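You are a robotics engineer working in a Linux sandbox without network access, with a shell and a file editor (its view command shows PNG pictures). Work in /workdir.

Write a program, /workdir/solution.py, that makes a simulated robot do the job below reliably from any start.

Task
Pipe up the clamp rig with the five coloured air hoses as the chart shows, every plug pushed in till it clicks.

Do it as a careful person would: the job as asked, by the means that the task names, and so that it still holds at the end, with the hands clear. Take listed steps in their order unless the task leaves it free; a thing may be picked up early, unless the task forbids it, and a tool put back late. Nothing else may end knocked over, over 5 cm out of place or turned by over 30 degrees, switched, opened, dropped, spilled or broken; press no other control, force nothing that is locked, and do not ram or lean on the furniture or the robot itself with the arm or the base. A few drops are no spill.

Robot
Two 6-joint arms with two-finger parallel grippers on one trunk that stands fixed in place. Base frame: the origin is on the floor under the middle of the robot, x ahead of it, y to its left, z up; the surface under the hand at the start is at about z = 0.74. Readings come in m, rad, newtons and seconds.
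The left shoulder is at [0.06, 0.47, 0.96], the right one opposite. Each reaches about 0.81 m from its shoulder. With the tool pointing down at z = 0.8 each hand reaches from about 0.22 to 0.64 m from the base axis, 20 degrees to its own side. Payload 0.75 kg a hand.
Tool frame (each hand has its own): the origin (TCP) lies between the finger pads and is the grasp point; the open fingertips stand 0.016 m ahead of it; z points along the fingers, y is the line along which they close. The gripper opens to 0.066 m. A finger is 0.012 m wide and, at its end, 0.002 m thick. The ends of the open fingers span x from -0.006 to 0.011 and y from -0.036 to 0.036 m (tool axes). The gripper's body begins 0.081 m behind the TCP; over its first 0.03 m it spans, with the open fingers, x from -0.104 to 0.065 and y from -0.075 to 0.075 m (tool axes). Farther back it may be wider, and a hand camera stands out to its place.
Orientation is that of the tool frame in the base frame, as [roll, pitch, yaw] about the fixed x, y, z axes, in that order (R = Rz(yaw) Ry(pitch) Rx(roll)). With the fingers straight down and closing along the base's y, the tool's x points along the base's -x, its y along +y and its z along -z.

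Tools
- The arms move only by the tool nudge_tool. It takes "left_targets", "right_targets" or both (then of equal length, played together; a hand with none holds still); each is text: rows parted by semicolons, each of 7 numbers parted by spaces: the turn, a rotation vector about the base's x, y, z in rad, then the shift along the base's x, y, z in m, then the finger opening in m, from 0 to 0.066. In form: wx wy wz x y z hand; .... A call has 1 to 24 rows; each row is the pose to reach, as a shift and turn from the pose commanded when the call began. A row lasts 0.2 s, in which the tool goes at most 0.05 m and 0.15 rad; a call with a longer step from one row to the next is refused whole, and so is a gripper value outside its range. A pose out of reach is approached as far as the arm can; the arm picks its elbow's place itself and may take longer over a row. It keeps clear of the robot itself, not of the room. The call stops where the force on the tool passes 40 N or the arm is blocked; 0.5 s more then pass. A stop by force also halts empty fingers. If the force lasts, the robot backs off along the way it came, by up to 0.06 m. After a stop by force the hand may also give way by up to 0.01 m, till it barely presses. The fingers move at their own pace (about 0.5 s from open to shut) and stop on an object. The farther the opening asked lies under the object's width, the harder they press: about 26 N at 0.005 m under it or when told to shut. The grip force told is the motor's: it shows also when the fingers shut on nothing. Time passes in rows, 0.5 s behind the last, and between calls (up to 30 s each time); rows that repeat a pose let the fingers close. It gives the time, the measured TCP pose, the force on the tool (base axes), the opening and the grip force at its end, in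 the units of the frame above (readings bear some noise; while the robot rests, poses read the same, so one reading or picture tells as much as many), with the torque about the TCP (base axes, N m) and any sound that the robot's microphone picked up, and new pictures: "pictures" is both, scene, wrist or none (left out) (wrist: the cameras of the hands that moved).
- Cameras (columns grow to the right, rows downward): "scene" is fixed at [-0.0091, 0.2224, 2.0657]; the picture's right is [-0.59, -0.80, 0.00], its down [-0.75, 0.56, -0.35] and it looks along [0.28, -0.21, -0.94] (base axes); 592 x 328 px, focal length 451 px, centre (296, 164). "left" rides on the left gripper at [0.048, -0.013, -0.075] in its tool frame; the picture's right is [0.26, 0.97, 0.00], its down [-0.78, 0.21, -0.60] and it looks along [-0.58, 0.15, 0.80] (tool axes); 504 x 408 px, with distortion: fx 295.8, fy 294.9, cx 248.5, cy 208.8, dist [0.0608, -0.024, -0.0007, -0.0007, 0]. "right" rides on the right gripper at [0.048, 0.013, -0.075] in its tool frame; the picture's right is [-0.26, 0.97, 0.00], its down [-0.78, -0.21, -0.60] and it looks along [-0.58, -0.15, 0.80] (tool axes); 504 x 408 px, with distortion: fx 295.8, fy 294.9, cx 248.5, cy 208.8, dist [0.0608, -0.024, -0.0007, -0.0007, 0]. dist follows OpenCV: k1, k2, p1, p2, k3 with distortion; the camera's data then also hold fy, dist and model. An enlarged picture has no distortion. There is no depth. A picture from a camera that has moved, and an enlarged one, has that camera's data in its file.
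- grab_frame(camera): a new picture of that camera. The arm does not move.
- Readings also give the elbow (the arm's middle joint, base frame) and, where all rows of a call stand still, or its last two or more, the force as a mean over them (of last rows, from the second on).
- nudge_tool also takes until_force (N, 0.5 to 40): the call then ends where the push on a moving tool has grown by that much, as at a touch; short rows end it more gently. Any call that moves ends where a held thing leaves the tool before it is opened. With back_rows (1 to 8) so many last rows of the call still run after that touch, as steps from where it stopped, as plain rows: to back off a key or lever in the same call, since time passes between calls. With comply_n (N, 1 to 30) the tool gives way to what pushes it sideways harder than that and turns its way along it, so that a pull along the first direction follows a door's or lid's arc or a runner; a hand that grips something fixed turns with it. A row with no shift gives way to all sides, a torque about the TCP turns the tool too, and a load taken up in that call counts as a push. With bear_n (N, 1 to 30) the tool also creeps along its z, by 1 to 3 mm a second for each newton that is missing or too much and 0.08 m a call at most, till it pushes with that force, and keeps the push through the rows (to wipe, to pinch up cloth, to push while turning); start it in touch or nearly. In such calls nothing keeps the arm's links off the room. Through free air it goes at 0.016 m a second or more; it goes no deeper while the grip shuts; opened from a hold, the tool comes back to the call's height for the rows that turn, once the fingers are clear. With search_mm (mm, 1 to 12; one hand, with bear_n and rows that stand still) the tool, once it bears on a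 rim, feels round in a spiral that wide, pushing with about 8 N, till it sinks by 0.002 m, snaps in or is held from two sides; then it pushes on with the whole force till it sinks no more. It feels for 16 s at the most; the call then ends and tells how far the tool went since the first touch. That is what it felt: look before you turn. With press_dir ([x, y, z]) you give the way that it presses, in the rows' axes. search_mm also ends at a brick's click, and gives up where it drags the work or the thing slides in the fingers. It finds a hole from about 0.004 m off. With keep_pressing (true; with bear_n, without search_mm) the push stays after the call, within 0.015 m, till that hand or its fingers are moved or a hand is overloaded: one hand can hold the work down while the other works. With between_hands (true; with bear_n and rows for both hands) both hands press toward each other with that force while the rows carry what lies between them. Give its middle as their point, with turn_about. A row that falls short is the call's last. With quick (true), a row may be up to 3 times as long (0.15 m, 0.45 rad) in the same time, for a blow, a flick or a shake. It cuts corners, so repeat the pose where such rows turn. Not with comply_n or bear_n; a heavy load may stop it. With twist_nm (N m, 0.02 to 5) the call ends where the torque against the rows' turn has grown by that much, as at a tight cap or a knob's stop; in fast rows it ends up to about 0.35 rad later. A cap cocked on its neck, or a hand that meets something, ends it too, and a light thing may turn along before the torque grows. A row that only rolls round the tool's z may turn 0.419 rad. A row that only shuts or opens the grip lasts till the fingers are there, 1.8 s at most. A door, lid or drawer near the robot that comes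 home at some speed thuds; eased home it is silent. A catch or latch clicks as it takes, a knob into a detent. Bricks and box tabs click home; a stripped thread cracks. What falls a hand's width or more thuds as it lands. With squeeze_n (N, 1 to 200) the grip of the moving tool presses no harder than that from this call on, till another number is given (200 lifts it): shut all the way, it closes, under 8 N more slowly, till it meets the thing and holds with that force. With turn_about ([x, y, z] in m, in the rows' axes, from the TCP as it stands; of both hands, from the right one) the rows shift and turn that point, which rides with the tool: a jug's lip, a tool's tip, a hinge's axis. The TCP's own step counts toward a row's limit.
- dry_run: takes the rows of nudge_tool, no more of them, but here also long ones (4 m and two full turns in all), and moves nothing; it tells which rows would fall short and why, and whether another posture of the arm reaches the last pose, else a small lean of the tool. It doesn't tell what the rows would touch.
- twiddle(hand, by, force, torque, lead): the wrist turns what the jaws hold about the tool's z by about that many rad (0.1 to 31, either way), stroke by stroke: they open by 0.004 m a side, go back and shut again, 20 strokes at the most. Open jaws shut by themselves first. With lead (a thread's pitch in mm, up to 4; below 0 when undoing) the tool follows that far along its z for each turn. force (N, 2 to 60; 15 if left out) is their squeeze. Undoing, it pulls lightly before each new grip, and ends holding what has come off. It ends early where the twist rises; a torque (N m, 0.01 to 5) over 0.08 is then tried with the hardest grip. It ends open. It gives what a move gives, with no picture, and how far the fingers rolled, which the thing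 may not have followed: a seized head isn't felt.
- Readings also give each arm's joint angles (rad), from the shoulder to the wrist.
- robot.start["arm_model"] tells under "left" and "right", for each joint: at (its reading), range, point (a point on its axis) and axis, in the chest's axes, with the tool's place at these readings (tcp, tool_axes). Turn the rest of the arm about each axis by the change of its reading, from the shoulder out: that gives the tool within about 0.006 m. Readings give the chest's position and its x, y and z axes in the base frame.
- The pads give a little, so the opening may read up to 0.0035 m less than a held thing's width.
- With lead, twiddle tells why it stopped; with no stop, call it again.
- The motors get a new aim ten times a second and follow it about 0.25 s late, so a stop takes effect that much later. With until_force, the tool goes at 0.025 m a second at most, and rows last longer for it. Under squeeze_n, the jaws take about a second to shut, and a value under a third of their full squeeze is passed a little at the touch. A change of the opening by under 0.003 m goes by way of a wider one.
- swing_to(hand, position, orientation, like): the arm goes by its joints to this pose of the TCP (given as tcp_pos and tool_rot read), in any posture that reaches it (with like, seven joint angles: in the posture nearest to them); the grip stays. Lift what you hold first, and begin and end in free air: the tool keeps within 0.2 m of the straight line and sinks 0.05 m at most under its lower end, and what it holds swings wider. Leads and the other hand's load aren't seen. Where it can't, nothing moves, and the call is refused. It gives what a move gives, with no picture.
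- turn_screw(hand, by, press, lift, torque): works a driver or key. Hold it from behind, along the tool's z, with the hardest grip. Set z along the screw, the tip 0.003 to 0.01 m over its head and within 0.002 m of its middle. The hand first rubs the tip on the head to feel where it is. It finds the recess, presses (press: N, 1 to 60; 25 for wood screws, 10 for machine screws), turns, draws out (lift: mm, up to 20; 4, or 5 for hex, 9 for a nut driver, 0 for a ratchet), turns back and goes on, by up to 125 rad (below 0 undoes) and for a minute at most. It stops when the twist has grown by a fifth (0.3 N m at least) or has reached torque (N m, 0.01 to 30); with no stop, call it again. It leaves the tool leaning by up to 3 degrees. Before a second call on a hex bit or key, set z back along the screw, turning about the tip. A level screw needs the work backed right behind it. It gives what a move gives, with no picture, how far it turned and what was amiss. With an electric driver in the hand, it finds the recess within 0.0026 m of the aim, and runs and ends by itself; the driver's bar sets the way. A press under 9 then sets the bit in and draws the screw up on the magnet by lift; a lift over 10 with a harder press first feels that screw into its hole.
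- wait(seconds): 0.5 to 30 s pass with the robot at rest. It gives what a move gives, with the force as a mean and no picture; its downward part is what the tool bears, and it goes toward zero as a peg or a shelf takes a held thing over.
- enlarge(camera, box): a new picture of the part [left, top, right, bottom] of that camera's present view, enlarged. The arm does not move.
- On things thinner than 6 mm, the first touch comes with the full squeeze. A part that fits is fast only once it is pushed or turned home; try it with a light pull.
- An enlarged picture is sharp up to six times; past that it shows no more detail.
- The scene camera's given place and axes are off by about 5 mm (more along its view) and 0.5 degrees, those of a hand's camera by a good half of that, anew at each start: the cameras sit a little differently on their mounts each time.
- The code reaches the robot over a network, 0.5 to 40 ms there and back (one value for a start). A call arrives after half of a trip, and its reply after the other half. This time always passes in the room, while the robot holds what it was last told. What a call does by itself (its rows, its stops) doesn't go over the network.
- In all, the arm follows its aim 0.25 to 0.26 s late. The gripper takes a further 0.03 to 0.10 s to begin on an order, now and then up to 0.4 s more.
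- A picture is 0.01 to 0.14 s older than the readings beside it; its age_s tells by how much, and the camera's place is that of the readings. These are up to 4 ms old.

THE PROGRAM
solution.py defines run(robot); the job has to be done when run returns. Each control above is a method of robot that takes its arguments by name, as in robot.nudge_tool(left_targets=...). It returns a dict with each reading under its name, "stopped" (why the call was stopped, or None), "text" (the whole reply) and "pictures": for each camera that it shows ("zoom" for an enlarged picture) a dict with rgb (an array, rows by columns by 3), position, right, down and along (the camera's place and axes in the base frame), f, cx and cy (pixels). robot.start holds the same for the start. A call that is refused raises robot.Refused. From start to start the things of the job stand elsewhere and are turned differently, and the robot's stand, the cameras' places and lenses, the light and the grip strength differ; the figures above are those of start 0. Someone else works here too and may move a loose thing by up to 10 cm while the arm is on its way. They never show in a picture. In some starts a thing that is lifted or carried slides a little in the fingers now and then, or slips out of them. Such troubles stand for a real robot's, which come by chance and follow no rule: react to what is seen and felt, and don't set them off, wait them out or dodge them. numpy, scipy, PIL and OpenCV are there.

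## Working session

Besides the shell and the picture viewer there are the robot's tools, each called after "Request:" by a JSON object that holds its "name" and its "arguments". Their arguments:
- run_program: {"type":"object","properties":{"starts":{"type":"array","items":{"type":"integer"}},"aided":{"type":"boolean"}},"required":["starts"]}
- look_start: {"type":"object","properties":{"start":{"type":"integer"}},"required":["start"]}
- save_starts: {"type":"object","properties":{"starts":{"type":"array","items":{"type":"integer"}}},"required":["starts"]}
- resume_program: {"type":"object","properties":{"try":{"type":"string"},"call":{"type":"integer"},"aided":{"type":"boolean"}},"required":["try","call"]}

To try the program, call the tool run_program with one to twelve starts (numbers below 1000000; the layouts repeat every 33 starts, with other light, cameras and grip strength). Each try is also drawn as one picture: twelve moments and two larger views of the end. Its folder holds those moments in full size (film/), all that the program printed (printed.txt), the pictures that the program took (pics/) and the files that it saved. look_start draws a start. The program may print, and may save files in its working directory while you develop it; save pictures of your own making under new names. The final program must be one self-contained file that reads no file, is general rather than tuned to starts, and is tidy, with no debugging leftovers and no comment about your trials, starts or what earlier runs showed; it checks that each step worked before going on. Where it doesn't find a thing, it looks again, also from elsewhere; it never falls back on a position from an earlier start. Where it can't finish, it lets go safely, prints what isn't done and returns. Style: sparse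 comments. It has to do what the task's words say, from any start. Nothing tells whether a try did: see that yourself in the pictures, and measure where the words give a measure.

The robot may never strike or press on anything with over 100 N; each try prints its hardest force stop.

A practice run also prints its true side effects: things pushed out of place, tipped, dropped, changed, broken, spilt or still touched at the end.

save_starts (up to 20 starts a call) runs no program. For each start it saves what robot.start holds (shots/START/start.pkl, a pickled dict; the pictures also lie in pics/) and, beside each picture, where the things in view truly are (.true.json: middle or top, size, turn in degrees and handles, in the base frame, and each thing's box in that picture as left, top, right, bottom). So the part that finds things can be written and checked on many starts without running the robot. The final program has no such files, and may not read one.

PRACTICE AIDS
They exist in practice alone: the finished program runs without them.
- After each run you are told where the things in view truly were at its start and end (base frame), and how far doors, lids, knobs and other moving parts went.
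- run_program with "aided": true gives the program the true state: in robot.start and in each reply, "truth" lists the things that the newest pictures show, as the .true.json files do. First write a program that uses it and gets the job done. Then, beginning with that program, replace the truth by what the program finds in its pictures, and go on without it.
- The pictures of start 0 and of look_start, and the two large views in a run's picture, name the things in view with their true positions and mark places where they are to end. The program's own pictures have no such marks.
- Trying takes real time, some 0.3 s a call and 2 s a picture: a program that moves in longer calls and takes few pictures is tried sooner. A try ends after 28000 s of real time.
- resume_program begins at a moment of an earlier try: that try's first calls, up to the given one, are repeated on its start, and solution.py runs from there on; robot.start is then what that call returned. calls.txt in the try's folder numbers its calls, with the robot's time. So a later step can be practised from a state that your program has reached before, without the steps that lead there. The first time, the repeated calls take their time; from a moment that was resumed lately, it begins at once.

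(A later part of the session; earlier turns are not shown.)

```bash
cd /workdir; cat src/e_plan.py src/f_survey.py
```

```text
# ---------------------------------------------------------------- planning

# The rig's parts in its own frame (mm, from corner to corner).
RIG_PARTS = np.array([[(-37, -118, -40), (18, 119, 0)], [(-139, 46, -40), (-94, 144, 0)], [(-139, -99, -40), (-94, 0, 0)],
                      [(-36, 156, -40), (18, 204, 10)], [(-158, -143, -52), (41, 214, -40)], [(18, -100, -40), (43, 100, -2)],
                      [(-129, -143, -40), (-105, 190, -8)], [(18, 165, -52), (110, 195, 0)]]) / 1000
PLATFORM = np.array([[(-0.5, -0.6, 0.0), (0.18, 0.6, 0.825)]])
HOSE_LENGTH = 0.33
GRIP_AT = -0.0105
SLANT = np.radians(50)
DOWN = np.diag([-1.0, 1.0, -1.0])


def park_pose(hand):
    return np.array([0.30, -0.40 * MIRROR[hand], 1.06]), DOWN


def lattice(xs, ys, zs):
    return np.array(list(itertools.product(xs, ys, zs)), float) / 1000


HAND_BODY = np.vstack([lattice((-30, 0, 30), range(-75, 76, 25), (-81, -110)), lattice((48, 65), (-22, 0, 22), (-68, -95)),
                       lattice((-97, -65), (-25, 0, 25), (-98,)), lattice((-104, -70), (-25, 25), (-118, -150)),
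                       lattice((-35, 35), (-40, 40), (-150, -200))])


def finger_points(opening):
    return np.array([(x, side * y, 0.016 - back) for back in (0, 0.012, 0.026, 0.042, 0.06, 0.08) for side in (-1, 1)
                     for x in (-0.0021 - 0.33 * min(back, 0.06), 0.0079 + 0.22 * min(back, 0.06))
                     for y in (opening / 2, opening / 2 + 0.002 + 0.42 * min(back, 0.06))])


def body(arm, q, opening=None):
    """Balls that cover an arm from the elbow on: middles and radii."""
    elbow, wrist, p, R = chain(arm.hand, q + arm.error[:6])
    local = np.vstack([finger_points(max(arm.opening, 0.015) if opening is None else opening), HAND_BODY])
    forearm = np.linspace(elbow, wrist, 7)
    return (np.vstack([p + (local + arm.error[12:]) @ R.T, forearm]),
            np.r_[np.clip(0.08 * (0.016 - local[:, 2]), 0, 0.006), np.full(len(forearm), 0.04)])


def box_gap(points, boxes):
    over = np.maximum(boxes[:, 0] - points[:, None], points[:, None] - boxes[:, 1])
    return (np.linalg.norm(np.maximum(over, 0), axis=-1) + np.minimum(over.max(-1), 0)).min(1)


def ball_gap(a, b):
    return float((cdist(a[0], b[0]) - a[1][:, None] - b[1]).min())


def grasp_pose(plug, side, slant, depth=0.011):
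    """The tool pose for gripping a plug from this side, the fingers slanting toward its tip."""
    side = unit(side - plug.axis * (side @ plug.axis))
    R = frame(plug.axis * np.cos(slant) - side * np.sin(slant), plug.axis)
    return plug.at(GRIP_AT) - R @ [0.003, 0, depth], R


def upright_pose(held, tip, lean):
    """The tool pose that stands a held plug tip down at this point, the hand leaning toward the bearing `lean`."""
    R = frame(-UP, -heading(lean)) @ frame(held.axis, UP).T
    return tip - R @ held.at(TIP), R


def nominal_hold(slant=SLANT):
    axis = np.array([np.sin(slant), 0, np.cos(slant)])
    return Plug([0.003, 0, 0.010] - GRIP_AT * axis, axis)


def awkward(hand, q):
    """A cost for postures near a straight wrist, a straight elbow or a joint's end."""
    ends = np.minimum(q - Q_LOW, Q_HIGH - q).min()
    return 8 * max(0, 0.4 - q[4]) + 3 * max(0, 0.6 - q[2]) + 5 * max(0, 0.25 - ends)


class Room:
    """What the arms have to keep clear of, and the ways round it."""

    def __init__(self, station):
        self.station, self.cal = station, station.cal
        self.seated = {}
        self.chart = None
        self.anchor = None

    def gap(self, balls):
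        """The least distance to anything hard."""
        points, radii = balls
        gaps = np.minimum(points[:, 2] - TABLE, box_gap(points, PLATFORM))
        if self.cal.rig is not None:
            local = (points - self.cal.to_world(np.zeros(3))) @ rot_z(self.cal.rig[2])
            plugs = [[PORTS[name] - [0.007, 0.007, 0], PORTS[name] + [0.007, 0.007, 0.034]] for name in self.seated]
            gaps = np.minimum(gaps, box_gap(local, np.array([*RIG_PARTS, *plugs])))
        if self.chart is not None:
            gaps = np.minimum(gaps, self.chart.gap(points))
        return float((gaps - radii).min())

    def arches(self):
        """Points along the hoses that are plugged in at both ends."""
        points = [np.array([[0, 0, 9.0]])]
        s = np.linspace(0, np.pi, 15)[:, None]
        for a, b in itertools.combinations(self.seated, 2):
            if self.seated[a] == self.seated[b]:
                a, b = self.cal.port(a), self.cal.port(b)
                points.append(a + (b - a) * (1 - np.cos(s)) / 2 + UP * (0.036 + (HOSE_LENGTH - 0.5 * norm(b - a)) / 2 * np.sin(s)))
        return np.vstack(points)

    def brush(self, balls):
        """A cost for coming near the hoses on the rig."""
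        return float(np.maximum(0.03 - (cdist(balls[0], self.arches()) - balls[1][:, None]).min(0), 0).sum()) * 30

    def leans(self, arm, held, port):
        """The bearings toward which this hand can lean to put a plug in this port, with their costs, best first."""
        socket, options = self.cal.port(port), []
        home = np.arctan2(*(shoulder(arm.hand) - socket)[1::-1])
        for lean in home + np.radians(np.arange(-80, 81, 5)):
            poses = [upright_pose(held, socket + height * UP, lean) for height in (-0.014, 0.05)]
            qs = [arm.solve(*pose) for pose in poses]
            if any(q is None or q[4] < 0.2 for q in qs):
                continue
            balls = body(arm, qs[0], 0.028)
            gap = self.gap(balls)
            if gap > 0:
                sight = np.linspace(socket, arm.sight(qs[0]).eye, 8)[1:] + 0.008 * UP
                hidden = any(cdist(sight[:, :2], self.cal.port(name)[None, :2]).min() < 0.018 for name in self.seated)
                cost = (max(awkward(arm.hand, q) for q in qs) + self.brush(balls) + 100 * max(0, 0.008 - gap) + 3 * hidden
                        + 0.3 * abs(lean - home))
                options.append((cost, lean))
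        return sorted(options)

    def grasps(self, arm, plug, slants=(50, 44, 57, 64), opening=0.026):
        """The ways in which this hand can grip a plug: (cost, side, slant), best first."""
        others = [body(other, other.read()) for other in self.station.arms.values() if other is not arm]
        across = frame(plug.axis, UP if abs(plug.axis[2]) < 0.9 else heading(0))
        options = []
        for roll, slant in itertools.product(np.radians(np.arange(0, 360, 10)), np.radians(slants)):
            side = across @ heading(roll)
            p, R = grasp_pose(plug, side, slant)
            qs = [arm.solve(p - back * R[:, 2], R) for back in (0, 0.07)]
            if any(q is None or q[4] < 0.2 for q in qs) or R[2, 2] > 0.1:
                continue
            balls = [body(arm, q, opening) for q in qs]
            gap = min(self.gap((b[0][8:], b[1][8:])) for b in balls)
            apart = min(ball_gap(b, other) for b in balls for other in others)
            if gap > 0 and self.gap(balls[0]) > -0.003 and apart > 0.02:
                cost = (max(awkward(arm.hand, q) for q in qs) + self.brush(balls[0]) + 100 * max(0, 0.006 - gap)
                        + 3 * abs(slant - SLANT) + 2 * (across[2, 0] - side[2]) * across[2, 0] + 20 * max(0, 0.05 - apart))
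                options.append((cost, side, slant))
        return sorted(options, key=lambda option: option[0])

    def grip_depth(self, arm, plug, side, slant):
        """How near to the tool point the plug can be taken without the fingertips touching anything."""
        for depth in (0.006, 0.0085):
            q = arm.solve(*grasp_pose(plug, side, slant, depth))
            if q is not None and self.gap(body(arm, q, 0.028)) > 0.002:
                return depth
        return 0.011

    def resting_places(self, arm):
        """Joint angles for laying the held plug on the table where it is easy to grip, best first."""
        slant = np.clip(np.arctan2(arm.held.axis[0], arm.held.axis[2]), SLANT, np.pi - SLANT)
        options = []
        for x, y, bearing in itertools.product((0.29, 0.33, 0.4), np.arange(-0.4, 0.41, 0.05), np.radians(range(60, 301, 30))):
            plug = Plug([x, y, TABLE + 0.025], heading(bearing))
            qs = [arm.solve(*grasp_pose(plug, UP, s)) for s in (slant, SLANT)]
            tail = plug.centre - (np.array([0.45, -0.3 * MIRROR[arm.hand], TABLE]) if self.anchor is None else self.anchor)
            if all(q is not None and q[4] > 0.2 for q in qs) and 0.1 < norm(tail) < HOSE_LENGTH - 0.08:
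                balls = [body(arm, q, 0.028) for q in qs]
                if min(self.gap(b) for b in balls) > 0.01 and self.gap((plug.centre[None], 0)) > 0.024:
                    cost = sum(awkward(arm.hand, q) + self.brush(b) for q, b in zip(qs, balls))
                    options.append((cost + angle_between(tail, plug.axis), qs[0]))
        return [q for _, q in sorted(options, key=lambda option: option[0])]

    def lifted(self, arm, q, height):
        """The same tool pose higher up, drawn in toward the shoulder as far as need be."""
        p, R = arm.pose_at(q)
        inward = unit((shoulder(arm.hand) - p) * [1, 1, 0])
        for k in range(8):
            high = arm.solve(p + height * UP + 0.02 * k * inward, R)
            if high is not None and high[4] > 0.2:
                return high
        return q

    def travel(self, goals, opening=None, floor=0.0):
        """Takes one or both arms to these joint angles by the best of a few ways; `floor` is the least tool height."""
        arms = self.station.arms.values()
        starts = {arm: arm.read() for arm in arms}
        ends = {**starts, **goals}
        width = {arm: max(arm.opening, opening or 0.015) if arm in goals else None for arm in arms}

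        def measure(qs):
            balls = {arm: body(arm, qs[arm], width[arm]) for arm in arms}
            tools = [arm.pose_at(qs[arm])[0] for arm in arms]
            tied = [p for p, arm in zip(tools, arms) if arm.held] + ([] if self.anchor is None else [self.anchor])
            slack = HOSE_LENGTH - 0.04 - norm(tied[0] - tied[1]) if len(tied) > 1 else 1.0
            return (np.array([min(self.gap(balls[arm]) for arm in goals) - 0.015, ball_gap(*balls.values()) - 0.03, slack,
                              min(arm.pose_at(qs[arm])[0][2] for arm in goals) - floor]),
                    sum(self.brush(balls[arm]) for arm in goals))

        def through(stops):
            stops, way = [starts] + [{**starts, **stop} for stop in stops if stop] + [ends], []
            for a, b in zip(stops, stops[1:]):
                count = int(max(np.abs((b[arm] - a[arm]) * [1.6, 1.6, 1.6, 1, 1, 0.8]).max() for arm in goals) / 0.11) + 1
                way += [{arm: a[arm] + (b[arm] - a[arm]) * (k + 1) / count for arm in arms} for k in range(count)]
            return way

        def detour(arm, share):
            q = starts[arm] + (ends[arm] - starts[arm]) * np.clip(share + rng.normal(0, 0.15), 0, 1)
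            p, R = arm.pose_at(q)
            moved = arm.solve(p + rng.normal([0, -0.02 * MIRROR[arm.hand], 0.03], 0.04), R)
            return q if moved is None or moved[4] < 0.2 else moved

        least = np.minimum(np.minimum(measure(starts)[0], measure(ends)[0]) - 0.003, 0)
        rng = np.random.default_rng(0)
        parked = [None] if any(arm.held for arm in goals) else [None, {a: a.solve(*park_pose(a.hand)) for a in goals}]
        ways = [through([up and {a: self.lifted(a, starts[a], up) for a in goals}, middle,
                         down and {a: self.lifted(a, goals[a], down) for a in goals}])
                for up, down, middle in itertools.product((0, 0.08, 0.18), (0, 0.08, 0.18), parked)]
        best, best_cost = None, np.inf
        for _ in range(6):
            for way in sorted(ways, key=len):
                cost = 0.15 * len(way)
                for qs in way[1::3] + way[2::3] + way[::3]:
                    if cost >= best_cost:
                        break
                    margins, brush = measure(qs)
                    cost += brush if np.all(margins >= least) else np.inf
                if cost < best_cost:
                    best, best_cost = way, cost
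            if best:
                break
            ways = [through([{a: detour(a, share) for a in goals} for share in shares]) for shares in [(0.5,), (0.3, 0.7)] * 40]
        else:
            raise NoWay("there is no free way for the arm")
        self.station.follow({arm: [qs[arm] for qs in best] for arm in goals}, {arm: opening for arm in goals})


# ---------------------------------------------------------------- first look round

def white_balance(views):
    pixels = np.concatenate([v.rgb[::6, ::6].reshape(-1, 3) for v in views])
    level = pixels.mean(1)
    plain = pixels[(level > np.percentile(level, 45)) & (np.ptp(pixels, axis=1) < 0.35 * level)]
    return (150 / np.median(plain, axis=0)).astype(np.float32)


def calibrate(station):
    """Finds the rig, and from pictures of its sockets the errors of both arms and cameras."""
    cal = station.cal
    for arm in station.arms.values():
        arm.move(arm.pose()[0] * [1, 1, 0] + [0, 0, 1.06], opening=WIDE, step=0.04)
        arm.follow(joint_line(arm.read(), arm.solve(*park_pose(arm.hand))))
        arm.rebase()
    for hand, arm in station.arms.items():
        side, views = -MIRROR[hand], []
        for guess in ([cal.to_world([-0.05, 0.03, 0])] if cal.rig is not None else []) + [
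                np.array([x, y, PORT_Z]) for x in (0.46, 0.38, 0.54) for y in (-0.03, 0.08, -0.14)]:
            q = arm.solve(*arm.aimed(guess + [-0.14, 0.06 * side, 0.30], guess, -UP, 0.42))
            if q is None:
                continue
            arm.follow(joint_line(arm.read(), q))
            views.append(arm.look())
            station.gain[hand] = station.gain[hand] * white_balance(views[-1:])
            views[-1].rgb *= white_balance(views[-1:])
            match = match_rig(views[-1])
            if match:
                break
        else:
            raise Halt("the rig wasn't found")
        if cal.rig is None:
            cal.rig = match[0]
        cal.marks.append((views[-1], SOCKETS[match[1]], match[2], 1.0, False))
        cal.fit()
        middle = cal.to_world([-0.05, 0.03, 0])
        for bearing, height, away, roll in ((190, 0.20, 0.13, -1.0), (150, 0.17, 0.19, -0.5), (100, 0.17, 0.19, 0.0),
                                            (120, 0.20, 0.13, 0.9), (170, 0.20, 0.15, 1.1)):
            eye = middle + away * heading(np.radians(bearing) * side) + height * UP
            q = arm.solve(*arm.aimed(eye, middle, turn(unit(middle - eye) * roll * side) @ -UP, 0.3), 0.1)
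            if q is not None and q[4] > 0.2:
                arm.follow(joint_line(arm.read(), q))
                views.append(arm.look())
                match = match_rig(views[-1])
                if match:
                    cal.marks.append((views[-1], SOCKETS[match[1]], match[2], 1.0, False))
                else:
                    note_sockets(views[-1], 0.012)
                cal.fit()
        cal.marks = [m for m in cal.marks if m[0].hand != hand]
        for view in views:
            note_sockets(view)
        note_fingertips(views)
        cal.fit()
        arm.follow(joint_line(arm.read(), arm.solve(*park_pose(hand))))



class Chart:
    """The chart on its easel. Places on it are given in m from its top left corner, rightward and downward."""

    SIZE, LEAN, FOOT = np.array([0.42, 0.297]), np.radians(28.3), TABLE + 0.004
    PANELS = [((16, 56, 296, 276), 0.0), ((25, 85, 62, 142), 0.7), ((90, 85, 275, 142), 0.7),
              ((69, 202, 147, 249), 0.7), ((182, 202, 260, 249), 0.7)]
    CIRCLES = [0.182, 0.105] - SOCKETS[:, [1, 0]] * [0.77, 1.05]

    def __init__(self, pose):
        self.pose = pose

    @classmethod
    def spots(cls, poses, places):
        up = cls.SIZE[1] - places[:, 1]
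        flat = up * np.sin(cls.LEAN) + 1j * (cls.SIZE[0] / 2 - places[:, 0])
        flat = (poses[:, 0] + 1j * poses[:, 1])[:, None] + np.exp(1j * poses[:, 2:]) * flat
        return np.stack([flat.real, flat.imag, 0 * flat.real + cls.FOOT + up * np.cos(cls.LEAN)], -1)

    @classmethod
    def likeness(cls, view, poses, step):
        """How well the picture's light and shade fit the chart at each of these poses."""
        places = np.array(list(itertools.product(np.arange(6, 340, step), np.arange(44, 290, step))), float)
        shade = np.ones(len(places))
        for (u0, v0, u1, v1), level in cls.PANELS:
            shade[np.all((places > (u0, v0)) & (places < (u1, v1)), axis=1)] = level
        keep = (places[:, 0] < 304) | (places[:, 1] > 262)
        places, shade = places[keep] / 1000, shade[keep]
        grey = cv2.medianBlur(np.clip(view.rgb.max(2), 0, 255).astype(np.uint8), 3).astype(np.float32)
        scores = []
        for part in np.array_split(poses, len(poses) // 2000 + 1):
            pixels = view.project(cls.spots(part, places))
            seen = sample(grey, pixels)
            w = view.inside(pixels) & (seen > 70)
            count = w.sum(1, keepdims=True) + 1e-6
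            a, b = (w * (x - (w * x).sum(1, keepdims=True) / count) for x in (seen, shade))
            scores.append((unit(a) * unit(b)).sum(1) * np.minimum(w.mean(1) / 0.7, 1))
        return np.concatenate(scores)

    @classmethod
    def find(cls, view, rig):
        poses = rig + np.array(list(itertools.product(np.arange(0, 0.3, 0.012), np.arange(-0.25, 0.3, 0.012), np.arange(-0.48, 0.5, 0.12))))
        rng, spread = np.random.default_rng(0), np.array([0.008, 0.008, 0.06])
        for k in range(6):
            scores = cls.likeness(view, poses, 7 if k else 19)
            best = poses[np.argsort(-scores)[:12]]
            poses = np.vstack([best, np.repeat(best, 15, axis=0) + rng.normal(size=(180, 3)) * spread * 0.65 ** k])
        return cls(best[0]) if scores.max() > 0.6 else None

    def at(self, places):
        return self.spots(self.pose[None], np.reshape(places, (-1, 2)))[0]

    def gap(self, points):
        local = (points - [*self.pose[:2], self.FOOT]) @ rot_z(self.pose[2]) @ rot_y(self.LEAN)
        return box_gap(local, np.array([[(-0.012, -self.SIZE[0] / 2, -0.05), (0.2, self.SIZE[0] / 2, self.SIZE[1])]]))

    def read(self, view):
        """The two ports that each colour's line joins; None if the picture leaves any doubt."""
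        ring = np.array([r * heading(a)[:2] for a in np.linspace(0, 2 * np.pi, 60) for r in (0.0155, 0.018)])
        pixels = view.project(self.at(self.CIRCLES[:, None] + ring)).reshape(10, -1, 2, 2)
        rgb = sample(view.rgb, pixels)
        paper = np.median(rgb, axis=(1, 2))
        if not view.inside(pixels).all() or np.any(np.percentile(rgb.max(-1), 10, axis=(1, 2)) < 0.4 * paper.max()):
            return None
        tones = tone(rgb * 215 / np.median(paper, axis=0))
        colours = [colour for colour in PAINT if colour != "white"]
        met = np.array([paint(tones, colour).min(2).max(1) for colour in colours])
        names = np.where(met.max(0) > 0.4, np.array(colours)[met.argmax(0)], "white")
        pairs = {colour: [port for port, name in zip(PORTS, names) if name == colour] for colour in PAINT}
        return pairs if all(len(ports) == 2 for ports in pairs.values()) else None
```

```bash
cd /workdir; cat src/g_job.py
```

```text
# ---------------------------------------------------------------- the job

INSIDE = -0.005
SEATED = 0.009


class Stroke:
    """The way down into a socket. Each joint keeps its direction along it, so that its lag repeats and can be learnt."""

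    def __init__(self, arm, port, socket, lean):
        self.arm, self.port, self.socket, self.lean = arm, port, socket, lean
        self.way = np.where(self.at(0.0) < self.at(0.02) - 1e-4, -1, 1)
        self.lag = arm.sag + self.way * arm.band
        self.runs = 0

    def at(self, height):
        return self.arm.reach(*upright_pose(self.arm.held, self.socket + height * UP, self.lean))

    @property
    def height(self):
        return self.arm.tip[2] - self.socket[2]

    @property
    def miss(self):
        return norm((self.arm.tip - self.socket)[:2])

    def run_up(self, height):
        """Draws back a little and comes down to this height."""
        arm, top = self.arm, self.at(height + 0.014)
        slack = self.way * np.maximum(2 * arm.band + 0.005 - np.abs(top - self.at(height)), 0)
        rows = [top - slack] * 2 + [self.at(height + 0.014 * k) - slack * k * k for k in (0.7, 0.45, 0.25, 0.1, 0.03, 0.0)]
        arm.station.play({arm: [q + self.lag for q in rows]})
        self.runs += 1
        self.lag += (arm.command - arm.read() - self.lag) / min(self.runs, 2.5)
        arm.sag = self.lag - self.way * arm.band

    def step(self, down, force):
        """One small step, with the joints set to bear this force straight from below; tells whether the plug followed."""
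        arm, height = self.arm, self.height
        J = jacobian(arm.hand, arm.read() + arm.error[:6])
        lift = J[2] + np.cross(J[3:].T, arm.tip - arm.pose()[0])[:, 2]
        lag = self.lag - 2 * (down < 0) * self.way * arm.band
        arm.station.play({arm: [self.at(height - down) + lag - force * lift / JOINT_STIFFNESS]})
        arm.check_grip()
        return (height - self.height) / down > 0.35

    def enter(self):
        """Leads the tip into the socket's mouth, feeling for it if the tip lands on the rim; tells whether it is in."""
        for k in range(5):
            self.run_up(0.003)
            if self.miss < 0.0007 + 0.0002 * k:
                break
        force = 0.0
        while force < 7 and self.height > INSIDE:
            force += 0 if self.step(0.002, force) else 2
        if self.height > INSIDE:
            self.arm.stay(0.0, bear_n=8, search_mm=4, press_dir=[0, 0, -1])
            self.arm.station.rebase()
            self.arm.check_grip()
        return self.height <= INSIDE

    def push(self):
        """Presses harder wherever the plug stands still, till it clicks or begins to tip over in the fingers."""
        force = 4.0
        while not self.arm.station.clicked and force < 26 and self.height > -0.021 and self.miss < 0.006:
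            force += 0 if self.step(0.0025, force) else 3
        return self.arm.station.clicked

    def pull(self):
        """A light pull; tells whether the plug came out."""
        force = 0.0
        while force < 11 and self.height < 0.004:
            force += 0 if self.step(-0.003, -force) else 3
        return self.height > -0.002


class Job:
    def __init__(self, robot):
        self.station = Station(robot)
        self.cal, self.arms = self.station.cal, self.station.arms
        self.room = Room(self.station)
        self.overview = []
        self.setbacks = 0
        self.tried = []
        self.entered = None

    def other(self, arm):
        return next(a for a in self.arms.values() if a is not arm)

    def park(self, arm):
        q = arm.solve(*park_pose(arm.hand))
        if np.abs(q - arm.read()).max() > 0.08:
            self.room.travel({arm: q}, WIDE)

    # Looking for loose plugs

    def look_from(self, arm, target, eyes, up, pitch=0.2, span=None):
        """A picture of `target` from the first of these places that the camera can reach, enlarged if farther than `span`."""
        for eye in eyes:
            q = arm.solve(*arm.aimed(eye, target, up, pitch), 0.1)
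            if q is None or q[4] < 0.2:
                continue
            balls = body(arm, q, WIDE)
            other = self.other(arm)
            if self.room.gap(balls) > 0.02 and not self.room.brush(balls) and ball_gap(balls, body(other, other.read())) > 0.035:
                try:
                    self.room.travel({arm: q}, WIDE)
                except NoWay:
                    continue
                return arm.look(target, norm(eye - target) / span if span else 1)
        return None

    def look_down(self, arm, target, height, slope=0.0, span=None):
        outward = unit((target - shoulder(arm.hand)) * [1, 1, 0])
        aside = np.cross(UP, outward) * slope
        eyes = [target + (height + h) * (UP + aside + k * outward) for h in (0, 0.06, 0.12, 0.18) for k in (0.1, -0.2, -0.5, -0.8)]
        return self.look_from(arm, target, eyes, -outward, span=span)

    def read_chart(self):
        for hand, back, aside in itertools.product(reversed(HANDS), (0.2, 0.15), (0.0, 0.1, -0.1)):
            arm, chart = self.arms[hand], self.room.chart
            target = self.cal.to_world([0.21, 0.08, 0.07]) if chart is None else chart.at([0.15, 0.16])[0]
            self.park(self.other(arm))
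            view = self.look_from(arm, target, [self.cal.to_world([-back, aside - 0.02 * MIRROR[hand], z]) for z in (0.29, 0.33)], -UP, 0.36)
            found = view and Chart.find(view, self.cal.rig)
            if found:
                self.room.chart = found
                pairs = found.read(view)
                if pairs:
                    return pairs
        raise Halt("the chart couldn't be read")

    def survey(self):
        """Pictures of the table; after a setback also of the rig and round it, from new places."""
        self.overview = []
        shift = 0.03 * min(self.setbacks, 1) * heading(2.4 * self.setbacks)
        for hand, ys in (("left", (0.45, 0.2)), ("right", (-0.45, -0.25, -0.03))):
            arm = self.arms[hand]
            targets = [np.array([0.36 if abs(y) > 0.1 else 0.29, y, TABLE]) + shift for y in ys]
            if self.setbacks:
                targets += [self.cal.to_world([x, 0.04 - y * MIRROR[hand], -0.052]) + shift for x, y in ((-0.08, 0.06), (0.06, 0.18))]
            self.overview += [self.look_down(arm, target, 0.3) for target in targets]
            self.park(arm)
        self.overview = [view for view in self.overview if view]

    def loose(self, plugs):
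        return [p for p in plugs if all(norm(p.centre - self.cal.port(name) - SEATED * UP) > 0.02 for name in self.room.seated)]

    def locate(self, colour):
        """The loose plugs of one hose, each seen from two near places."""
        low, high = [0.1, -0.8, TABLE + 0.002], [0.8, 0.8, TABLE + (0.12 if self.setbacks else 0.02)]
        leads = distinct(self.loose(plug for view in self.overview for plug in find_plugs([view], colour, low, high)), 0.06)
        leads.sort(key=lambda lead: 0.15 * sum(norm(lead.centre - centre) < 0.04 for _, centre, _ in self.tried) - lead.score)
        for lead in leads[:4]:
            for arm in sorted(self.arms.values(), key=lambda a: norm(shoulder(a.hand) - lead.centre)):
                views = [self.look_down(arm, lead.centre, 0.2, slope, 0.23) for slope in (-0.25, 0.25)]
                views = [view for view in views if view]
                if views:
                    break
            low, high = (lead.centre - 0.15) * [1, 1, 0] + (TABLE - 0.012) * UP, lead.centre + [0.15, 0.15, 0.08]
            plugs = self.loose(find_plugs(views, colour, low, high))
            plugs = [polish(views, colour, plug) for plug in plugs if plug.score > max(0.35, 0.65 * plugs[0].score)]
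            if plugs:
                return plugs[:2]
            self.park(arm)
        raise Halt(f"no loose {colour} plug was found")

    # Gripping

    def refind(self, views, colour, plug):
        found = improve(views, colour, plug, 0.003, 0.1)
        if found.score < 0.42:
            near = find_plugs(views[-1:], colour, plug.centre - 0.035, plug.centre + 0.035)
            near = [p for p in near if p.score > 0.35 and p.axis @ plug.axis > 0.8 and norm(p.centre - plug.centre) < 0.03]
            if not near:
                raise Halt(f"the {colour} plug is no longer where it was")
            del views[:-1]
            found = min(near, key=lambda p: norm(p.centre - plug.centre))
        return polish(views, colour, found)

    def take(self, arm, colour, plug, side, slant, neighbour=None):
        """Grips a plug, looking twice on the way in."""
        opening, shift = 0.028, np.zeros(3)
        if neighbour is not None:
            y = grasp_pose(plug, side, slant)[1][:, 1]
            apart = (neighbour.centre - plug.centre) @ y
            if abs(apart) < 0.034 and norm(neighbour.centre - plug.centre) < 0.05:
                opening = 0.024
                shift = y * np.sign(apart) * min(0, max(abs(apart) / 2, 0.0085) - 0.013)
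        depth = self.room.grip_depth(arm, plug, side, slant)
        views = []
        for back, zoom in ((0.07, 1), (0.03, 2)):
            p, R = grasp_pose(plug, side, slant, depth)
            if views:
                arm.move(p + shift - back * R[:, 2], R, step=0.012)
            else:
                self.room.travel({arm: arm.reach(p + shift - back * R[:, 2], R)}, opening)
            views.append(arm.look(plug.at(-0.008), zoom))
            plug = self.refind(views, colour, plug)
        p, R = grasp_pose(plug, side, slant, depth)
        arm.move(p + shift - 0.012 * R[:, 2], R, step=0.008)
        arm.settle(p + shift, R, 0.0015, 0.005, 2)
        held = plug.within(*arm.pose())
        arm.stay(0.0, 4)
        arm.held = Plug(held.centre * [1, 0, 1], held.axis * [1, 0, 1])
        arm.check_grip()

    def gauge_held(self, arm, colour):
        """Measures how the plug sits between the fingers; returns how far its tip has moved there."""
        arm.check_grip()
        view = arm.look(arm.held.placed(*arm.pose()).at(-0.004), 2.2)
        p, R = view.pose()[2:]
        plug = improve([view], colour, arm.held.placed(p, R), 0.0012, 0.04)
        if plug.score < 0.4:
            wide = arm.look()
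            plug = improve([view, wide], colour, plug, 0.005, 0.2, 16, 400)
        if plug.score < 0.25:
            raise BadGrip(arm, "isn't seen")
        plug = polish([view], colour, plug, lambda x: [(x.at(GRIP_AT) - p) @ R[:, 1] / 0.001, x.axis @ R[:, 1] / 0.03])
        before, arm.held = arm.held, plug.within(p, R)
        return norm(arm.held.at(TIP) - before.at(TIP))

    def fetch(self, colour, ports):
        """Picks up a loose plug; any grip will do where the right one isn't possible."""
        if not self.overview:
            self.survey()
        plugs = self.locate(colour)
        options = []
        for arm, plug in itertools.product(self.arms.values(), plugs):
            base = norm(shoulder(arm.hand) - plug.centre) - plug.score
            base += 4 * (len(ports) == 1 and not self.room.leans(arm, nominal_hold(), ports[0]))
            for cost, side, slant in self.room.grasps(arm, plug, (50, 44, 57, 64, 80, 95, 115)):
                repeats = sum(0.5 + 1.5 * (a is arm and s @ side > 0.9) for a, c, s in self.tried if norm(c - plug.centre) < 0.02)
                options.append((base + cost + repeats + 2 * (slant > 1.2), arm, plug, side, slant))
        if not options:
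            self.tried += [(None, plug.centre, UP) for plug in plugs]
            raise Halt(f"no {colour} plug can be gripped")
        _, arm, plug, side, slant = min(options, key=lambda option: option[0])
        self.tried.append((arm, plug.centre, side))
        self.park(self.other(arm))
        self.take(arm, colour, plug, side, slant, next((p for p in plugs if p is not plug), None))
        p, R = arm.pose()
        arm.move(p + 0.03 * UP, R, step=0.008)
        self.gauge_held(arm, colour)
        if slant > 1.2:
            raise BadGrip(arm, "has to be laid down better")
        self.room.travel({arm: self.room.lifted(arm, arm.read(), 0.05 if len(ports) == 1 else TABLE + 0.33 - p[2])})

    def hand_over(self, holder, colour):
        """One hand dangles the hose, and the other grips the plug that hangs from it."""
        taker, s = self.other(holder), MIRROR[holder.hand]
        outward = heading(np.radians((25, 5, 45)[self.setbacks % 3]) * s)
        p = np.array([0.25, -0.19 * s, 1.14])
        self.park(taker)
        self.room.travel({holder: holder.reach(p, frame(-UP - 0.15 * outward, -outward))}, floor=1.06)
        self.station.act("wait", seconds=1.5)
        self.gauge_held(holder, colour)
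        guess = p + 0.09 * outward - 0.24 * UP
        views = []
        for bearings in ((145, 135, 155), (105, 115, 125)):
            eyes = [guess + d * heading(np.radians(b) * s) + 0.06 * UP for d in (0.23, 0.27) for b in bearings]
            views.append(self.look_from(taker, guess, eyes, -UP, 0.12))
        views = [view for view in views if view]
        plugs = find_plugs(views, colour, guess - [0.13, 0.13, 0.12], guess + [0.13, 0.13, 0.15]) if views else []
        plugs = [plug for plug in plugs if plug.axis[2] < -0.4 and plug.score > 0.25]
        if not plugs:
            raise Halt(f"the hanging {colour} plug wasn't found")
        plug = polish(views, colour, plugs[0])
        options = self.room.grasps(taker, plug)
        if not options:
            raise Halt(f"the hanging {colour} plug can't be gripped")
        bulge = unit(0.2 * outward - plug.axis * [1, 1, 0])
        _, side, slant = min(options, key=lambda o: o[0] + 0.5 * angle_between(o[1], heading(np.radians(110) * s))
                             + 4 * max(0, o[1] @ bulge - 0.4))
        self.take(taker, colour, plug, side, slant)
        self.gauge_held(taker, colour)

    # Plugging in

    def share(self, ports):
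        """Which holding hand takes which port, and how it leans there; the right hand comes first."""
        holders = [arm for arm in reversed(self.arms.values()) if arm.held]
        plans = []
        for order in itertools.permutations(ports, len(holders)):
            leans = [self.room.leans(arm, arm.held, port) for arm, port in zip(holders, order)]
            if all(leans):
                crossed = len(order) > 1 and PORTS[order[0]][1] > PORTS[order[1]][1]
                plans.append((sum(lean[0][0] for lean in leans) + 2 * crossed, [(a, p, x[0][1]) for a, p, x in zip(holders, order, leans)]))
        if not plans:
            stuck = [arm for arm in holders if not any(self.room.leans(arm, arm.held, port) for port in ports)]
            raise BadGrip((stuck or holders)[-1], "can't be brought to its port")
        return min(plans, key=lambda plan: plan[0])[1]

    def waiting_place(self, arm, port, lean, partner):
        """Joint angles at which the second hand holds its plug near its port, clear of the first hand's work."""
        first, first_port, first_lean = partner
        socket = self.cal.port(first_port)
        p, R = upright_pose(first.held, socket, first_lean)
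        busy = [body(first, q, 0.03) for q in (first.solve(p + d, R) for d in (-0.012 * UP, 0.05 * UP, -0.08 * R[:, 2])) if q is not None]
        options = []
        for away, bearing, height in itertools.product((0, 0.03, 0.06, 0.09, 0.12), (-0.6, 0, 0.6), (0.06, 0.11)):
            tip = self.cal.port(port) + away * heading(lean + bearing) + height * UP
            q = arm.solve(*upright_pose(arm.held, tip, lean))
            if q is not None and q[4] > 0.2:
                balls = body(arm, q)
                apart = min(ball_gap(balls, b) for b in busy)
                if apart > 0.025 and self.room.gap(balls) > 0.015 and norm(tip - socket) < HOSE_LENGTH - 0.07:
                    options.append((norm(tip - socket) * 5 + 30 * max(0, 0.05 - apart) + self.room.brush(balls), q))
        if not options:
            raise Halt("the hands are in each other's way")
        return min(options, key=lambda option: option[0])[1]

    def insert(self, colour, ports):
        plan = self.share(ports)
        arm, port, lean = plan[0]
        socket = self.cal.port(port)
        goals = {arm: arm.reach(*upright_pose(arm.held, socket + 0.05 * UP, lean))}
        if len(plan) > 1:
            goals[plan[1][0]] = self.waiting_place(*plan[1], plan[0])
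        self.room.travel(goals)
        self.station.clicked = False
        for _ in range(3):
            stroke = self.line_up(arm, colour, port, socket, lean)
            if stroke.enter():
                self.entered = stroke
                return
            socket = stroke.socket
            arm.move(arm.pose()[0] + (0.028 - stroke.height) * UP, step=0.008)
        raise Halt(f"the {colour} plug didn't go into port {port}")

    def line_up(self, arm, colour, port, socket, lean):
        """Brings the tip to just over the socket, as this hand sees both."""
        for _ in range(3):
            arm.move(*upright_pose(arm.held, socket + 0.024 * UP, lean), step=0.008)
            if self.gauge_held(arm, colour) < 0.002:
                break
        stroke = Stroke(arm, port, socket, lean)
        for height in (0.01, 0.008, 0.006):
            stroke.run_up(height)
            seen = gauge_socket(arm.look(stroke.socket, 3.5), stroke.socket)
            if seen is not None:
                stroke.socket, off = seen, norm(seen - stroke.socket)
                if off < 0.002:
                    break
        return stroke

    def seat(self, colour):
        """Pushes the entered plug home. One that was let go without a click is gripped anew where it stands."""
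        stroke = self.entered
        arm, port = stroke.arm, stroke.port
        again = not arm.held and not self.station.clicked
        if again:
            self.entered = None
            self.take(arm, colour, Plug(stroke.socket + 0.012 * UP, -UP), heading(stroke.lean), SLANT)
            self.gauge_held(arm, colour)
            self.entered = stroke = Stroke(arm, port, np.r_[arm.tip[:2], stroke.socket[2]], stroke.lean)
        deep = again and stroke.height < SEATED - TIP + 0.002
        if not (self.station.clicked or stroke.push()):
            if not again:
                raise BadGrip(arm, f"didn't click into port {port}")
            if stroke.pull():
                self.entered = None
                raise Halt(f"the {colour} plug didn't click into port {port}")
            if not deep:
                raise BadGrip(arm, f"is stuck in port {port}")
        self.entered = None
        self.room.seated[port] = colour
        self.let_go(arm)
        self.park(arm)

    # Going on after setbacks

    def let_go(self, arm):
        arm.follow([arm.read()])
        arm.held = None
        arm.stay(0.028)
        p, R = arm.pose()
        for way in (-0.08 * R[:, 2], -0.04 * R[:, 2] + 0.04 * UP, 0.05 * UP):
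            path = arm.line(p + way, R, 0.012)
            if path:
                arm.follow(path)
                break

    def put_down(self, arm):
        """Lets go, over the table unless something else bears the hose."""
        if arm.width > 0.003 and not self.other(arm).held and not self.entered:
            for q in self.room.resting_places(arm)[:3]:
                with contextlib.suppress(NoWay):
                    self.room.travel({arm: q})
                    break
        self.let_go(arm)

    def recover(self, trouble):
        holders = [arm for arm in self.arms.values() if arm.held]
        bad = [arm for arm in holders if not HOLD_RANGE[0] < arm.width < HOLD_RANGE[1]]
        if isinstance(trouble, BadGrip):
            bad = [arm for arm in holders if arm in bad or arm is trouble.arm]
        elif self.entered:
            bad = [arm for arm in holders if arm in bad or arm is self.entered.arm]
        elif self.setbacks % 3 == 0:
            bad = bad or holders[:1]
        for arm in bad:
            self.put_down(arm)
        for arm in self.arms.values():
            if not arm.held and not (self.entered and arm is self.entered.arm):
                if arm.opening < WIDE and arm not in bad:
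                    self.let_go(arm)
                self.park(arm)
        if not any(arm.held for arm in self.arms.values()):
            self.overview = []

    def step(self, colour, todo):
        holders = [arm for arm in self.arms.values() if arm.held]
        if self.entered:
            self.seat(colour)
        elif len(holders) == len(todo):
            self.insert(colour, todo)
        elif holders:
            self.hand_over(holders[0], colour)
        else:
            self.fetch(colour, todo)

    def pipe(self, colour, ports):
        """Plugs in both ends of one hose; tells whether that worked."""
        self.setbacks, self.tried, trouble = 0, [], None
        while self.setbacks < 10:
            todo = [port for port in ports if port not in self.room.seated]
            self.room.anchor = next((self.cal.port(port) + 0.04 * UP for port in ports if todo and port not in todo), None)
            if not todo:
                return True
            try:
                if trouble:
                    self.recover(trouble)
                    trouble = None
                self.step(colour, todo)
            except Halt as halt:
                print(f"{colour} hose: {halt}")
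                self.setbacks, trouble = self.setbacks + 1, halt
        self.clear_hands()
        return False

    def clear_hands(self):
        for arm in self.arms.values():
            for release in (self.put_down, self.let_go):
                if arm.held:
                    with contextlib.suppress(Halt):
                        release(arm)
        self.entered, self.room.anchor, self.overview = None, None, []
        for arm in self.arms.values():
            with contextlib.suppress(Halt):
                self.park(arm)


def run(robot):
    job = Job(robot)
    try:
        calibrate(job.station)
        chart = job.read_chart()
    except Halt as halt:
        print(f"Not done: no hose is plugged in, as {halt}.")
        return
    # From left to right, so that the finished hoses stay out of the way.
    todo = sorted(chart, key=lambda colour: -min(PORTS[port][1] for port in chart[colour]))
    for _ in range(2):
        todo = [colour for colour in todo if not job.pipe(colour, chart[colour])]
    for colour in todo:
        print(f"Not done: the {colour} hose isn't in port {' and '.join(p for p in chart[colour] if p not in job.room.seated)}.")
    if not todo:
        print("All five hoses have clicked in at both ends.")
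```

```bash
cd /workdir; cat dev/hook.py dev/m1.py dev/mk.sh dev/sum.sh dev/rg.sh dev/lib.py dev/sv.py dev/ed.py; ls runs | tail -20; ls runs/023_start0 runs/023_start0/film
```

```text
import pickle, time, traceback, functools
np.set_printoptions(precision=4,suppress=True,linewidth=220)
LOG=[]; NOW={}
def log(*a):
    with open('log.txt','a') as f: print(f'[{len(LOG)-1}]',*a,file=f)
class Tap:
    def __init__(s,robot):
        s._r=robot; s.start=robot.start; s.Refused=robot.Refused; s.f=open('log.pkl','wb'); s.keep('start',{},robot.start)
    def keep(s,name,k,r):
        LOG.append(name); pickle.dump((name,k,r),s.f); s.f.flush()
        if r.get('pictures'): NOW['truth']=r.get('truth',[])
        if 't' in r: NOW['t']=r['t']
    def __getattr__(s,name):
        def call(**k):
            try: r=getattr(s._r,name)(**k)
            except s.Refused as e: log('REFUSED',name,e); raise
            s.keep(name,k,r)
            extra=[l for l in r['text'].split('\n') if not l.startswith(('left','right','chest','t:','taken','stops so far')) and 'f, cx and cy' not in l]
            if r.get('stopped') or extra: log('   reply',name,r.get('stopped'),str(extra)[:300])
            return r
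        return call
def mm(v): return np.round(np.asarray(v)*1e3,1)
def dg(v): return np.round(np.degrees(v),1)
def vs_truth(p,col):
    T=[t for t in NOW.get('truth',[]) if t['name']==col+' hose plug']
    s=f"{mm(p.centre)} tilt {dg(np.arccos(-p.axis[2])):.0f} az {dg(np.arctan2(p.axis[1],p.axis[0])):.0f} s={p.score:.2f}"
    if T:
        t=min(T,key=lambda t:norm(p.centre-t['centre'])); s+=f" err {mm(p.centre-t['centre'])} ttilt {t['tilt']}"
    return s
def wrap(owner,name,after=None,before=None):
    f=owner[name] if isinstance(owner,dict) else getattr(owner,name)
    def g(*a,**k):
        if before: before(*a,**k)
        r=f(*a,**k)
        if after: after(r,*a,**k)
        return r
    if isinstance(owner,dict): owner[name]=g
    else: setattr(owner,name,g)
def snap(job,what):
    c=job.cal; n=len(LOG)-1
    log('==',what,'t',NOW.get('t'),'cpu',round(time.process_time()))
    pickle.dump(dict(rig=c.rig,error=c.error,mount=c.mount,gain=job.station.gain,seated=job.room.seated,chart=getattr(job.room.chart,"__dict__",None),
        arms={h:(a.command,a.sag,a.opening,a.held and (a.held.centre,a.held.axis)) for h,a in job.arms.items()}),open(f'state{n}.pkl','wb'))
    pickle.dump((c.rig,c.error,c.mount,job.station.gain),open('cal.pkl','wb'))
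def restore(job,path):
    S=pickle.load(open(path,'rb')); c=job.cal; c.rig,c.error,c.mount,job.station.gain,job.room.seated=S['rig'],S['error'],S['mount'],S['gain'],S['seated']
    if S.get('chart'): job.room.chart=Chart.__new__(Chart); job.room.chart.__dict__=S['chart']
    for h,a in job.arms.items():
        a.command,a.sag,a.opening,held=S['arms'][h]; a.held=held and Plug(*held); a.lens.mount=c.mount[h]
def held_s(a): return f"tip {mm(a.held.at(TIP))} slant {dg(np.arctan2(a.held.axis[0],a.held.axis[2]))} y {dg(a.held.axis[1])} s={a.held.score:.2f} w={mm(a.width)}"
wrap(globals(),'find_plugs',lambda r,views,col,*a,**k: r and log('  find',col,len(views),*['| '+vs_truth(p,col) for p in r[:3]]))
wrap(globals(),'gauge_socket',lambda r,v,g: log('  socket',None if r is None else mm(r-g)))
wrap(Job,'refind',lambda r,j,v,col,p: log('  refind',vs_truth(r,col),'moved',mm(r.centre-p.centre)))
wrap(Job,'gauge_held',lambda r,j,a,col,*x: log('  held',a.hand,held_s(a),'|',vs_truth(a.held.placed(*a.pose()),col)))
wrap(Job,'take',lambda r,j,a,*x: log('  took',held_s(a),'F',a.reading('finger_force')),lambda j,a,col,p,side,slant,*x: log(' take',a.hand,'side',np.round(side,2),dg(slant)))
wrap(Job,'share',lambda r,*a: log(' share',[(x.hand,p,dg(l)) for x,p,l in r]))
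for n in ('fetch','hand_over','insert'): wrap(Job,n,before=functools.partial(lambda n,j,*a: snap(j,(n,[x for x in a if not isinstance(x,Arm)])),n))
def n0(*a): NOW.update(n=len(LOG))
for n in ('enter','push','pull'): wrap(Stroke,n,functools.partial(lambda n,r,s: log(' ',n,'->',r,s.port,mm(s.arm.tip-s.socket),s.arm.reading('force'),len(LOG)-NOW['n']),n),n0)
wrap(Stroke,'step',lambda r,s,d,f: log('     tip',mm(s.arm.tip-s.socket),'F',s.arm.reading('force'),f))
wrap(Stroke,'run_up',lambda r,s,h: log('     tip run',mm(s.arm.tip-s.socket),mm(h),'lag',mm(s.lag).round()))
wrap(Job,'put_down',before=lambda j,a: log(' put_down',a.hand,mm(a.width)))
wrap(Job,'recover',before=lambda j,t: snap(j,('recover',str(t))))
def print(*a,**k):
    import builtins
    if k: builtins.print(*a,**k)
    else: log('PRINT',*a)
run0=run
class Enough(Exception): pass
def count(j,t):
    NOW['set']=NOW.get('set',0)+1
    if NOW['set']>9: raise Enough()
wrap(Job,'recover',before=count)
def piped(r,j,col,ports):
    j.station.act('grab_frame',camera='scene')
    log('DONE' if r else 'FAILED',col,NOW['t'],[t['centre'] for t in NOW['truth'] if t['name']==col+' hose plug'])
wrap(Job,'pipe',piped)
def run(robot):
    tap=Tap(robot)
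    try: run0(tap)
    except Enough: log('ENOUGH')
    except Exception: log(traceback.format_exc())
    tap.grab_frame(camera='scene'); log('END',NOW['t'])
cd /workdir; cat src/*.py dev/hook.py dev/${1:-m1}.py > solution.py; python3 -m py_compile solution.py && python3 -c "import solution" && echo ok
# usage: sum.sh run-glob : setbacks and outcomes
for d in /workdir/runs/$1*; do echo "#### $(basename $d) ok:$(grep -c '\] DONE' $d/log.txt) $(grep END $d/log.txt) enter-:$(grep -c 'enter -> False' $d/log.txt) search:$(grep -c 'reply.*first touch' $d/log.txt) push-:$(grep -c 'push -> False' $d/log.txt)"; grep "PRINT\|FAILED\|ENOUGH\|Error\|REFUSED" $d/log.txt | grep -v "All five" | sed 's/np.float64//g; s/PRINT //; s/a move was stopped: stopped in//' | cut -c1-${2:-125} | uniq -f1; done
# usage: rg.sh run lo hi : full log between calls
awk -v lo=$2 -v hi=$3 '{n=$1; gsub(/[\[\]]/,"",n); if (n+0>=lo && n+0<=hi) print}' /workdir/runs/$1*/log.txt | grep -v "None ..stops so far" | sed 's/np.float64//g; s/  */ /g' | cut -c1-${4:-150}
import pickle,glob,sys,time,os
for f in sorted(glob.glob('/workdir/src/*.py')): exec(compile(open(f).read(),f,'exec'))
exec(open('/workdir/dev/sheet.py').read().split("if __name__")[0])
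np.set_printoptions(precision=4,suppress=True,linewidth=200)
def u8(a): return np.clip(a,0,255).astype(np.uint8)
def jq(r,h): return np.array(r[h+'_joint angles'])[[0,1,3,4,5,6]]
def load(run):
    f=open(sorted(glob.glob(f'/workdir/runs/{run}*/log.pkl'))[-1],'rb'); L=[]
    while True:
        try: L.append(pickle.load(f))
        except EOFError: return L
def mm(v): return np.round(np.asarray(v)*1e3,1)
def dg(v): return np.round(np.degrees(v),1)
def views(run,calfile='cal.pkl'):
    L=load(run); d=sorted(glob.glob(f'/workdir/runs/{run}*'))[-1]
    cal=Calibration(); cal.rig,cal.error,cal.mount,gain=pickle.load(open(calfile if '/' in calfile else d+'/'+calfile,'rb'))[:4]
    V={}; st=None
    for i,(n,k,r) in enumerate(L):
        if 'left_tcp_pos' in r: st=r
        for c,pic in r.get('pictures',{}).items():
            h=k.get('camera') if c=='zoom' else c
            if h in HANDS: V[i]=View(cal,h,pic,jq(st,h),st[h+'_width'],gain[h]); V[i].truth=r.get('truth')
    return L,cal,V
def draw(v,plugs,size=None,scale=1):
    im=u8(v.rgb).copy()
    im=cv2.resize(im,None,fx=scale,fy=scale,interpolation=cv2.INTER_CUBIC)
    for p in plugs:
        P=v.project(edge_points(v,p.centre[None],p.axis[None])[0][0])
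        for s in P: cv2.polylines(im,[np.round(((s+.5)*scale-.5)*16).astype(np.int32)],False,(255,0,255),1,cv2.LINE_AA,4)
    if size:
        c=(v.project(plugs[0].at(-.005))*scale).astype(int); im=np.pad(im,((size,size),(size,size),(0,0)))
        c=np.clip(c,0,v.size*scale).astype(int); im=im[c[1]+size//2:c[1]+size//2+size,c[0]+size//2:c[0]+size//2+size].copy()
    return im
class Fake:
    class Refused(Exception): pass
    def __init__(s,st): s.start=st
def offline(run,n):
    L=load(run); d=sorted(glob.glob(f'/workdir/runs/{run}*'))[-1]
    st=dict([r for _,_,r in L[:n+1] if 'left_tcp_pos' in r][-1]); st['pictures']=L[0][2]['pictures']
    job=Job(Fake(st)); S=pickle.load(open(f'{d}/state{n}.pkl','rb')); c=job.cal
    c.rig,c.error,c.mount,job.station.gain,job.room.seated=S['rig'],S['error'],S['mount'],S['gain'],S['seated']
    if S.get('chart') and 'pose' in S['chart']: job.room.chart=Chart.__new__(Chart); job.room.chart.__dict__=S['chart']
    for h,a in job.arms.items():
        a.command,a.sag,a.opening,held=S['arms'][h]; a.held=held and Plug(*held); a.lens.mount=c.mount[h]
    return job
# usage: sv.py run cols scale call... : pictures by call number
exec(open('/workdir/dev/lib.py').read())
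L=load(sys.argv[1]); ims=[]
for a in sys.argv[4:]:
    lo,_,hi=a.partition('-')
    for k in range(int(lo),min(int(hi or lo)+1,len(L))):
        for c,pic in L[k][2].get('pictures',{}).items():
            im=cv2.resize(pic['rgb'],None,fx=float(sys.argv[3]),fy=float(sys.argv[3]),interpolation=cv2.INTER_AREA).copy()
            cv2.putText(im,f"{k} {L[k][1].get('camera',c)}",(4,16),0,.5,(255,0,255),2); ims.append(im)
sheet(ims,int(sys.argv[2]),'/workdir/dev/v/s.png'); print(len(ims))
def sub(p,old,new,count=1):
    p='/workdir/'+p; s=open(p).read(); assert old in s,(p,old); open(p,'w').write(s.replace(old,new,count))
def between(p,a,b,new):
    p='/workdir/'+p; s=open(p).read(); i=s.index(a); j=s.index(b,i) if b else len(s); open(p,'w').write(s[:i]+new+s[j:])
014_start15
014_start8
015_start0
015_start15
015_start8
016_start0
016_start15
016_start8
017_start15
018_start15
019_start15
020_start15
021_start15
022_start15
023_start0
023_start15
023_start20
023_start27
023_start3
023_start8
runs/023_start0:
cal.pkl
calls.txt
film
film.png
log.pkl
log.txt
pics
printed.txt
solution.py
state102.pkl
state132.pkl
state147.pkl
state162.pkl
state182.pkl
state204.pkl
state218.pkl
state233.pkl
state255.pkl
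state260.pkl
state264.pkl
state279.pkl
state304.pkl
state316.pkl
state320.pkl
state324.pkl
state325.pkl
state34.pkl
state365.pkl
state405.pkl
state445.pkl
state486.pkl
state61.pkl
state76.pkl

runs/023_start0/film:
00_0s.png
01_38s.png
02_79s.png
03_125s.png
04_189s.png
05_252s.png
06_341s.png
07_473s.png
08_655s.png
09_777s.png
10_919s.png
11_962s.png
```

```bash
cd /workdir; sh dev/sum.sh 023 130
```

```text
#### 023_start0 ok:2 [511] END 962.2 enter-:0 search:1 push-:1
[255] yellow hose: the plug in the right hand didn't click into port 2
[260] yellow hose: the yellow plug is no longer where it was
[304] yellow hose:  row 6 (right hand): the force on the tool passed its limit at 40 N (the readings are from after the stop); the
[316] yellow hose:  row 4 (right hand): the force on the tool passed its limit at 40 N (the readings are from after the stop); the
[324] yellow hose:  row 3 (right hand): the force on the tool passed its limit at 40 N (the readings are from after the stop); the
[365] yellow hose: no loose yellow plug was found
[486] FAILED yellow 919.2 [[0.356, -0.435, 0.976], [0.311, -0.378, 1.079]]
[510] green hose: the plug in the left hand is not held
[510] ENOUGH
#### 023_start15 ok:5 [531] END 882.6 enter-:0 search:2 push-:0
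[74] red hose: the plug in the left hand can't be brought to its port
[369] green hose: the plug in the left hand isn't seen
[457] white hose: the hanging white plug wasn't found
[499] white hose: the left arm can't reach that far
#### 023_start20 ok:5 [583] END 993.5 enter-:0 search:2 push-:0
[64] red hose:  row 8 (right hand): the held thing left the tool; the commanded pose is now the measured one
[196] blue hose: the right arm can't reach that far
[384] green hose: the plug in the left hand is not held
#### 023_start27 ok:4 [681] END 1169.8 enter-:0 search:1 push-:3
[129] red hose: the plug in the left hand didn't click into port S
[315] yellow hose: the plug in the left hand didn't click into port A
[348] green hose: no green plug can be gripped
[434] green hose: the plug in the right hand is not held
[445] green hose: the hanging green plug can't be gripped
[510] green hose: the plug in the left hand didn't click into port C
[515] green hose: the green plug is no longer where it was
[643] white hose: the plug in the left hand isn't seen
[680] white hose: the plug in the right hand is not held
[680] ENOUGH
#### 023_start3 ok:5 [663] END 1158.2 enter-:1 search:4 push-:2
[122] red hose: the plug in the left hand didn't click into port S
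[336] green hose: the hanging green plug wasn't found
[469] white hose: the plug in the left hand has to be laid down better
[575] white hose: the plug in the left hand didn't click into port D
[580] white hose: the white plug is no longer where it was
#### 023_start8 ok:4 [653] END 1218.2 enter-:0 search:1 push-:0
[180] blue hose:  row 7 (right hand): the force on the tool passed its limit at 40 N (the readings are from after the stop); the c
[300] green hose: the plug in the left hand has to be laid down better
[348] green hose: the right arm can't reach that far
[430] white hose: the plug in the left hand has to be laid down better
[514] white hose:  row 7 (right hand): the force on the tool passed its limit at 40 N (the readings are from after the stop); the 
[519] white hose:  row 5 (right hand): the force on the tool passed its limit at 40 N (the readings are from after the stop); the 
[523] white hose:  row 18 (left hand): the held thing left the tool; the commanded pose is now the measured one
[559] white hose: the white plug is no longer where it was
[607] white hose: the plug in the right hand has to be laid down better
[652] white hose: no loose white plug was found
[652] ENOUGH
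```

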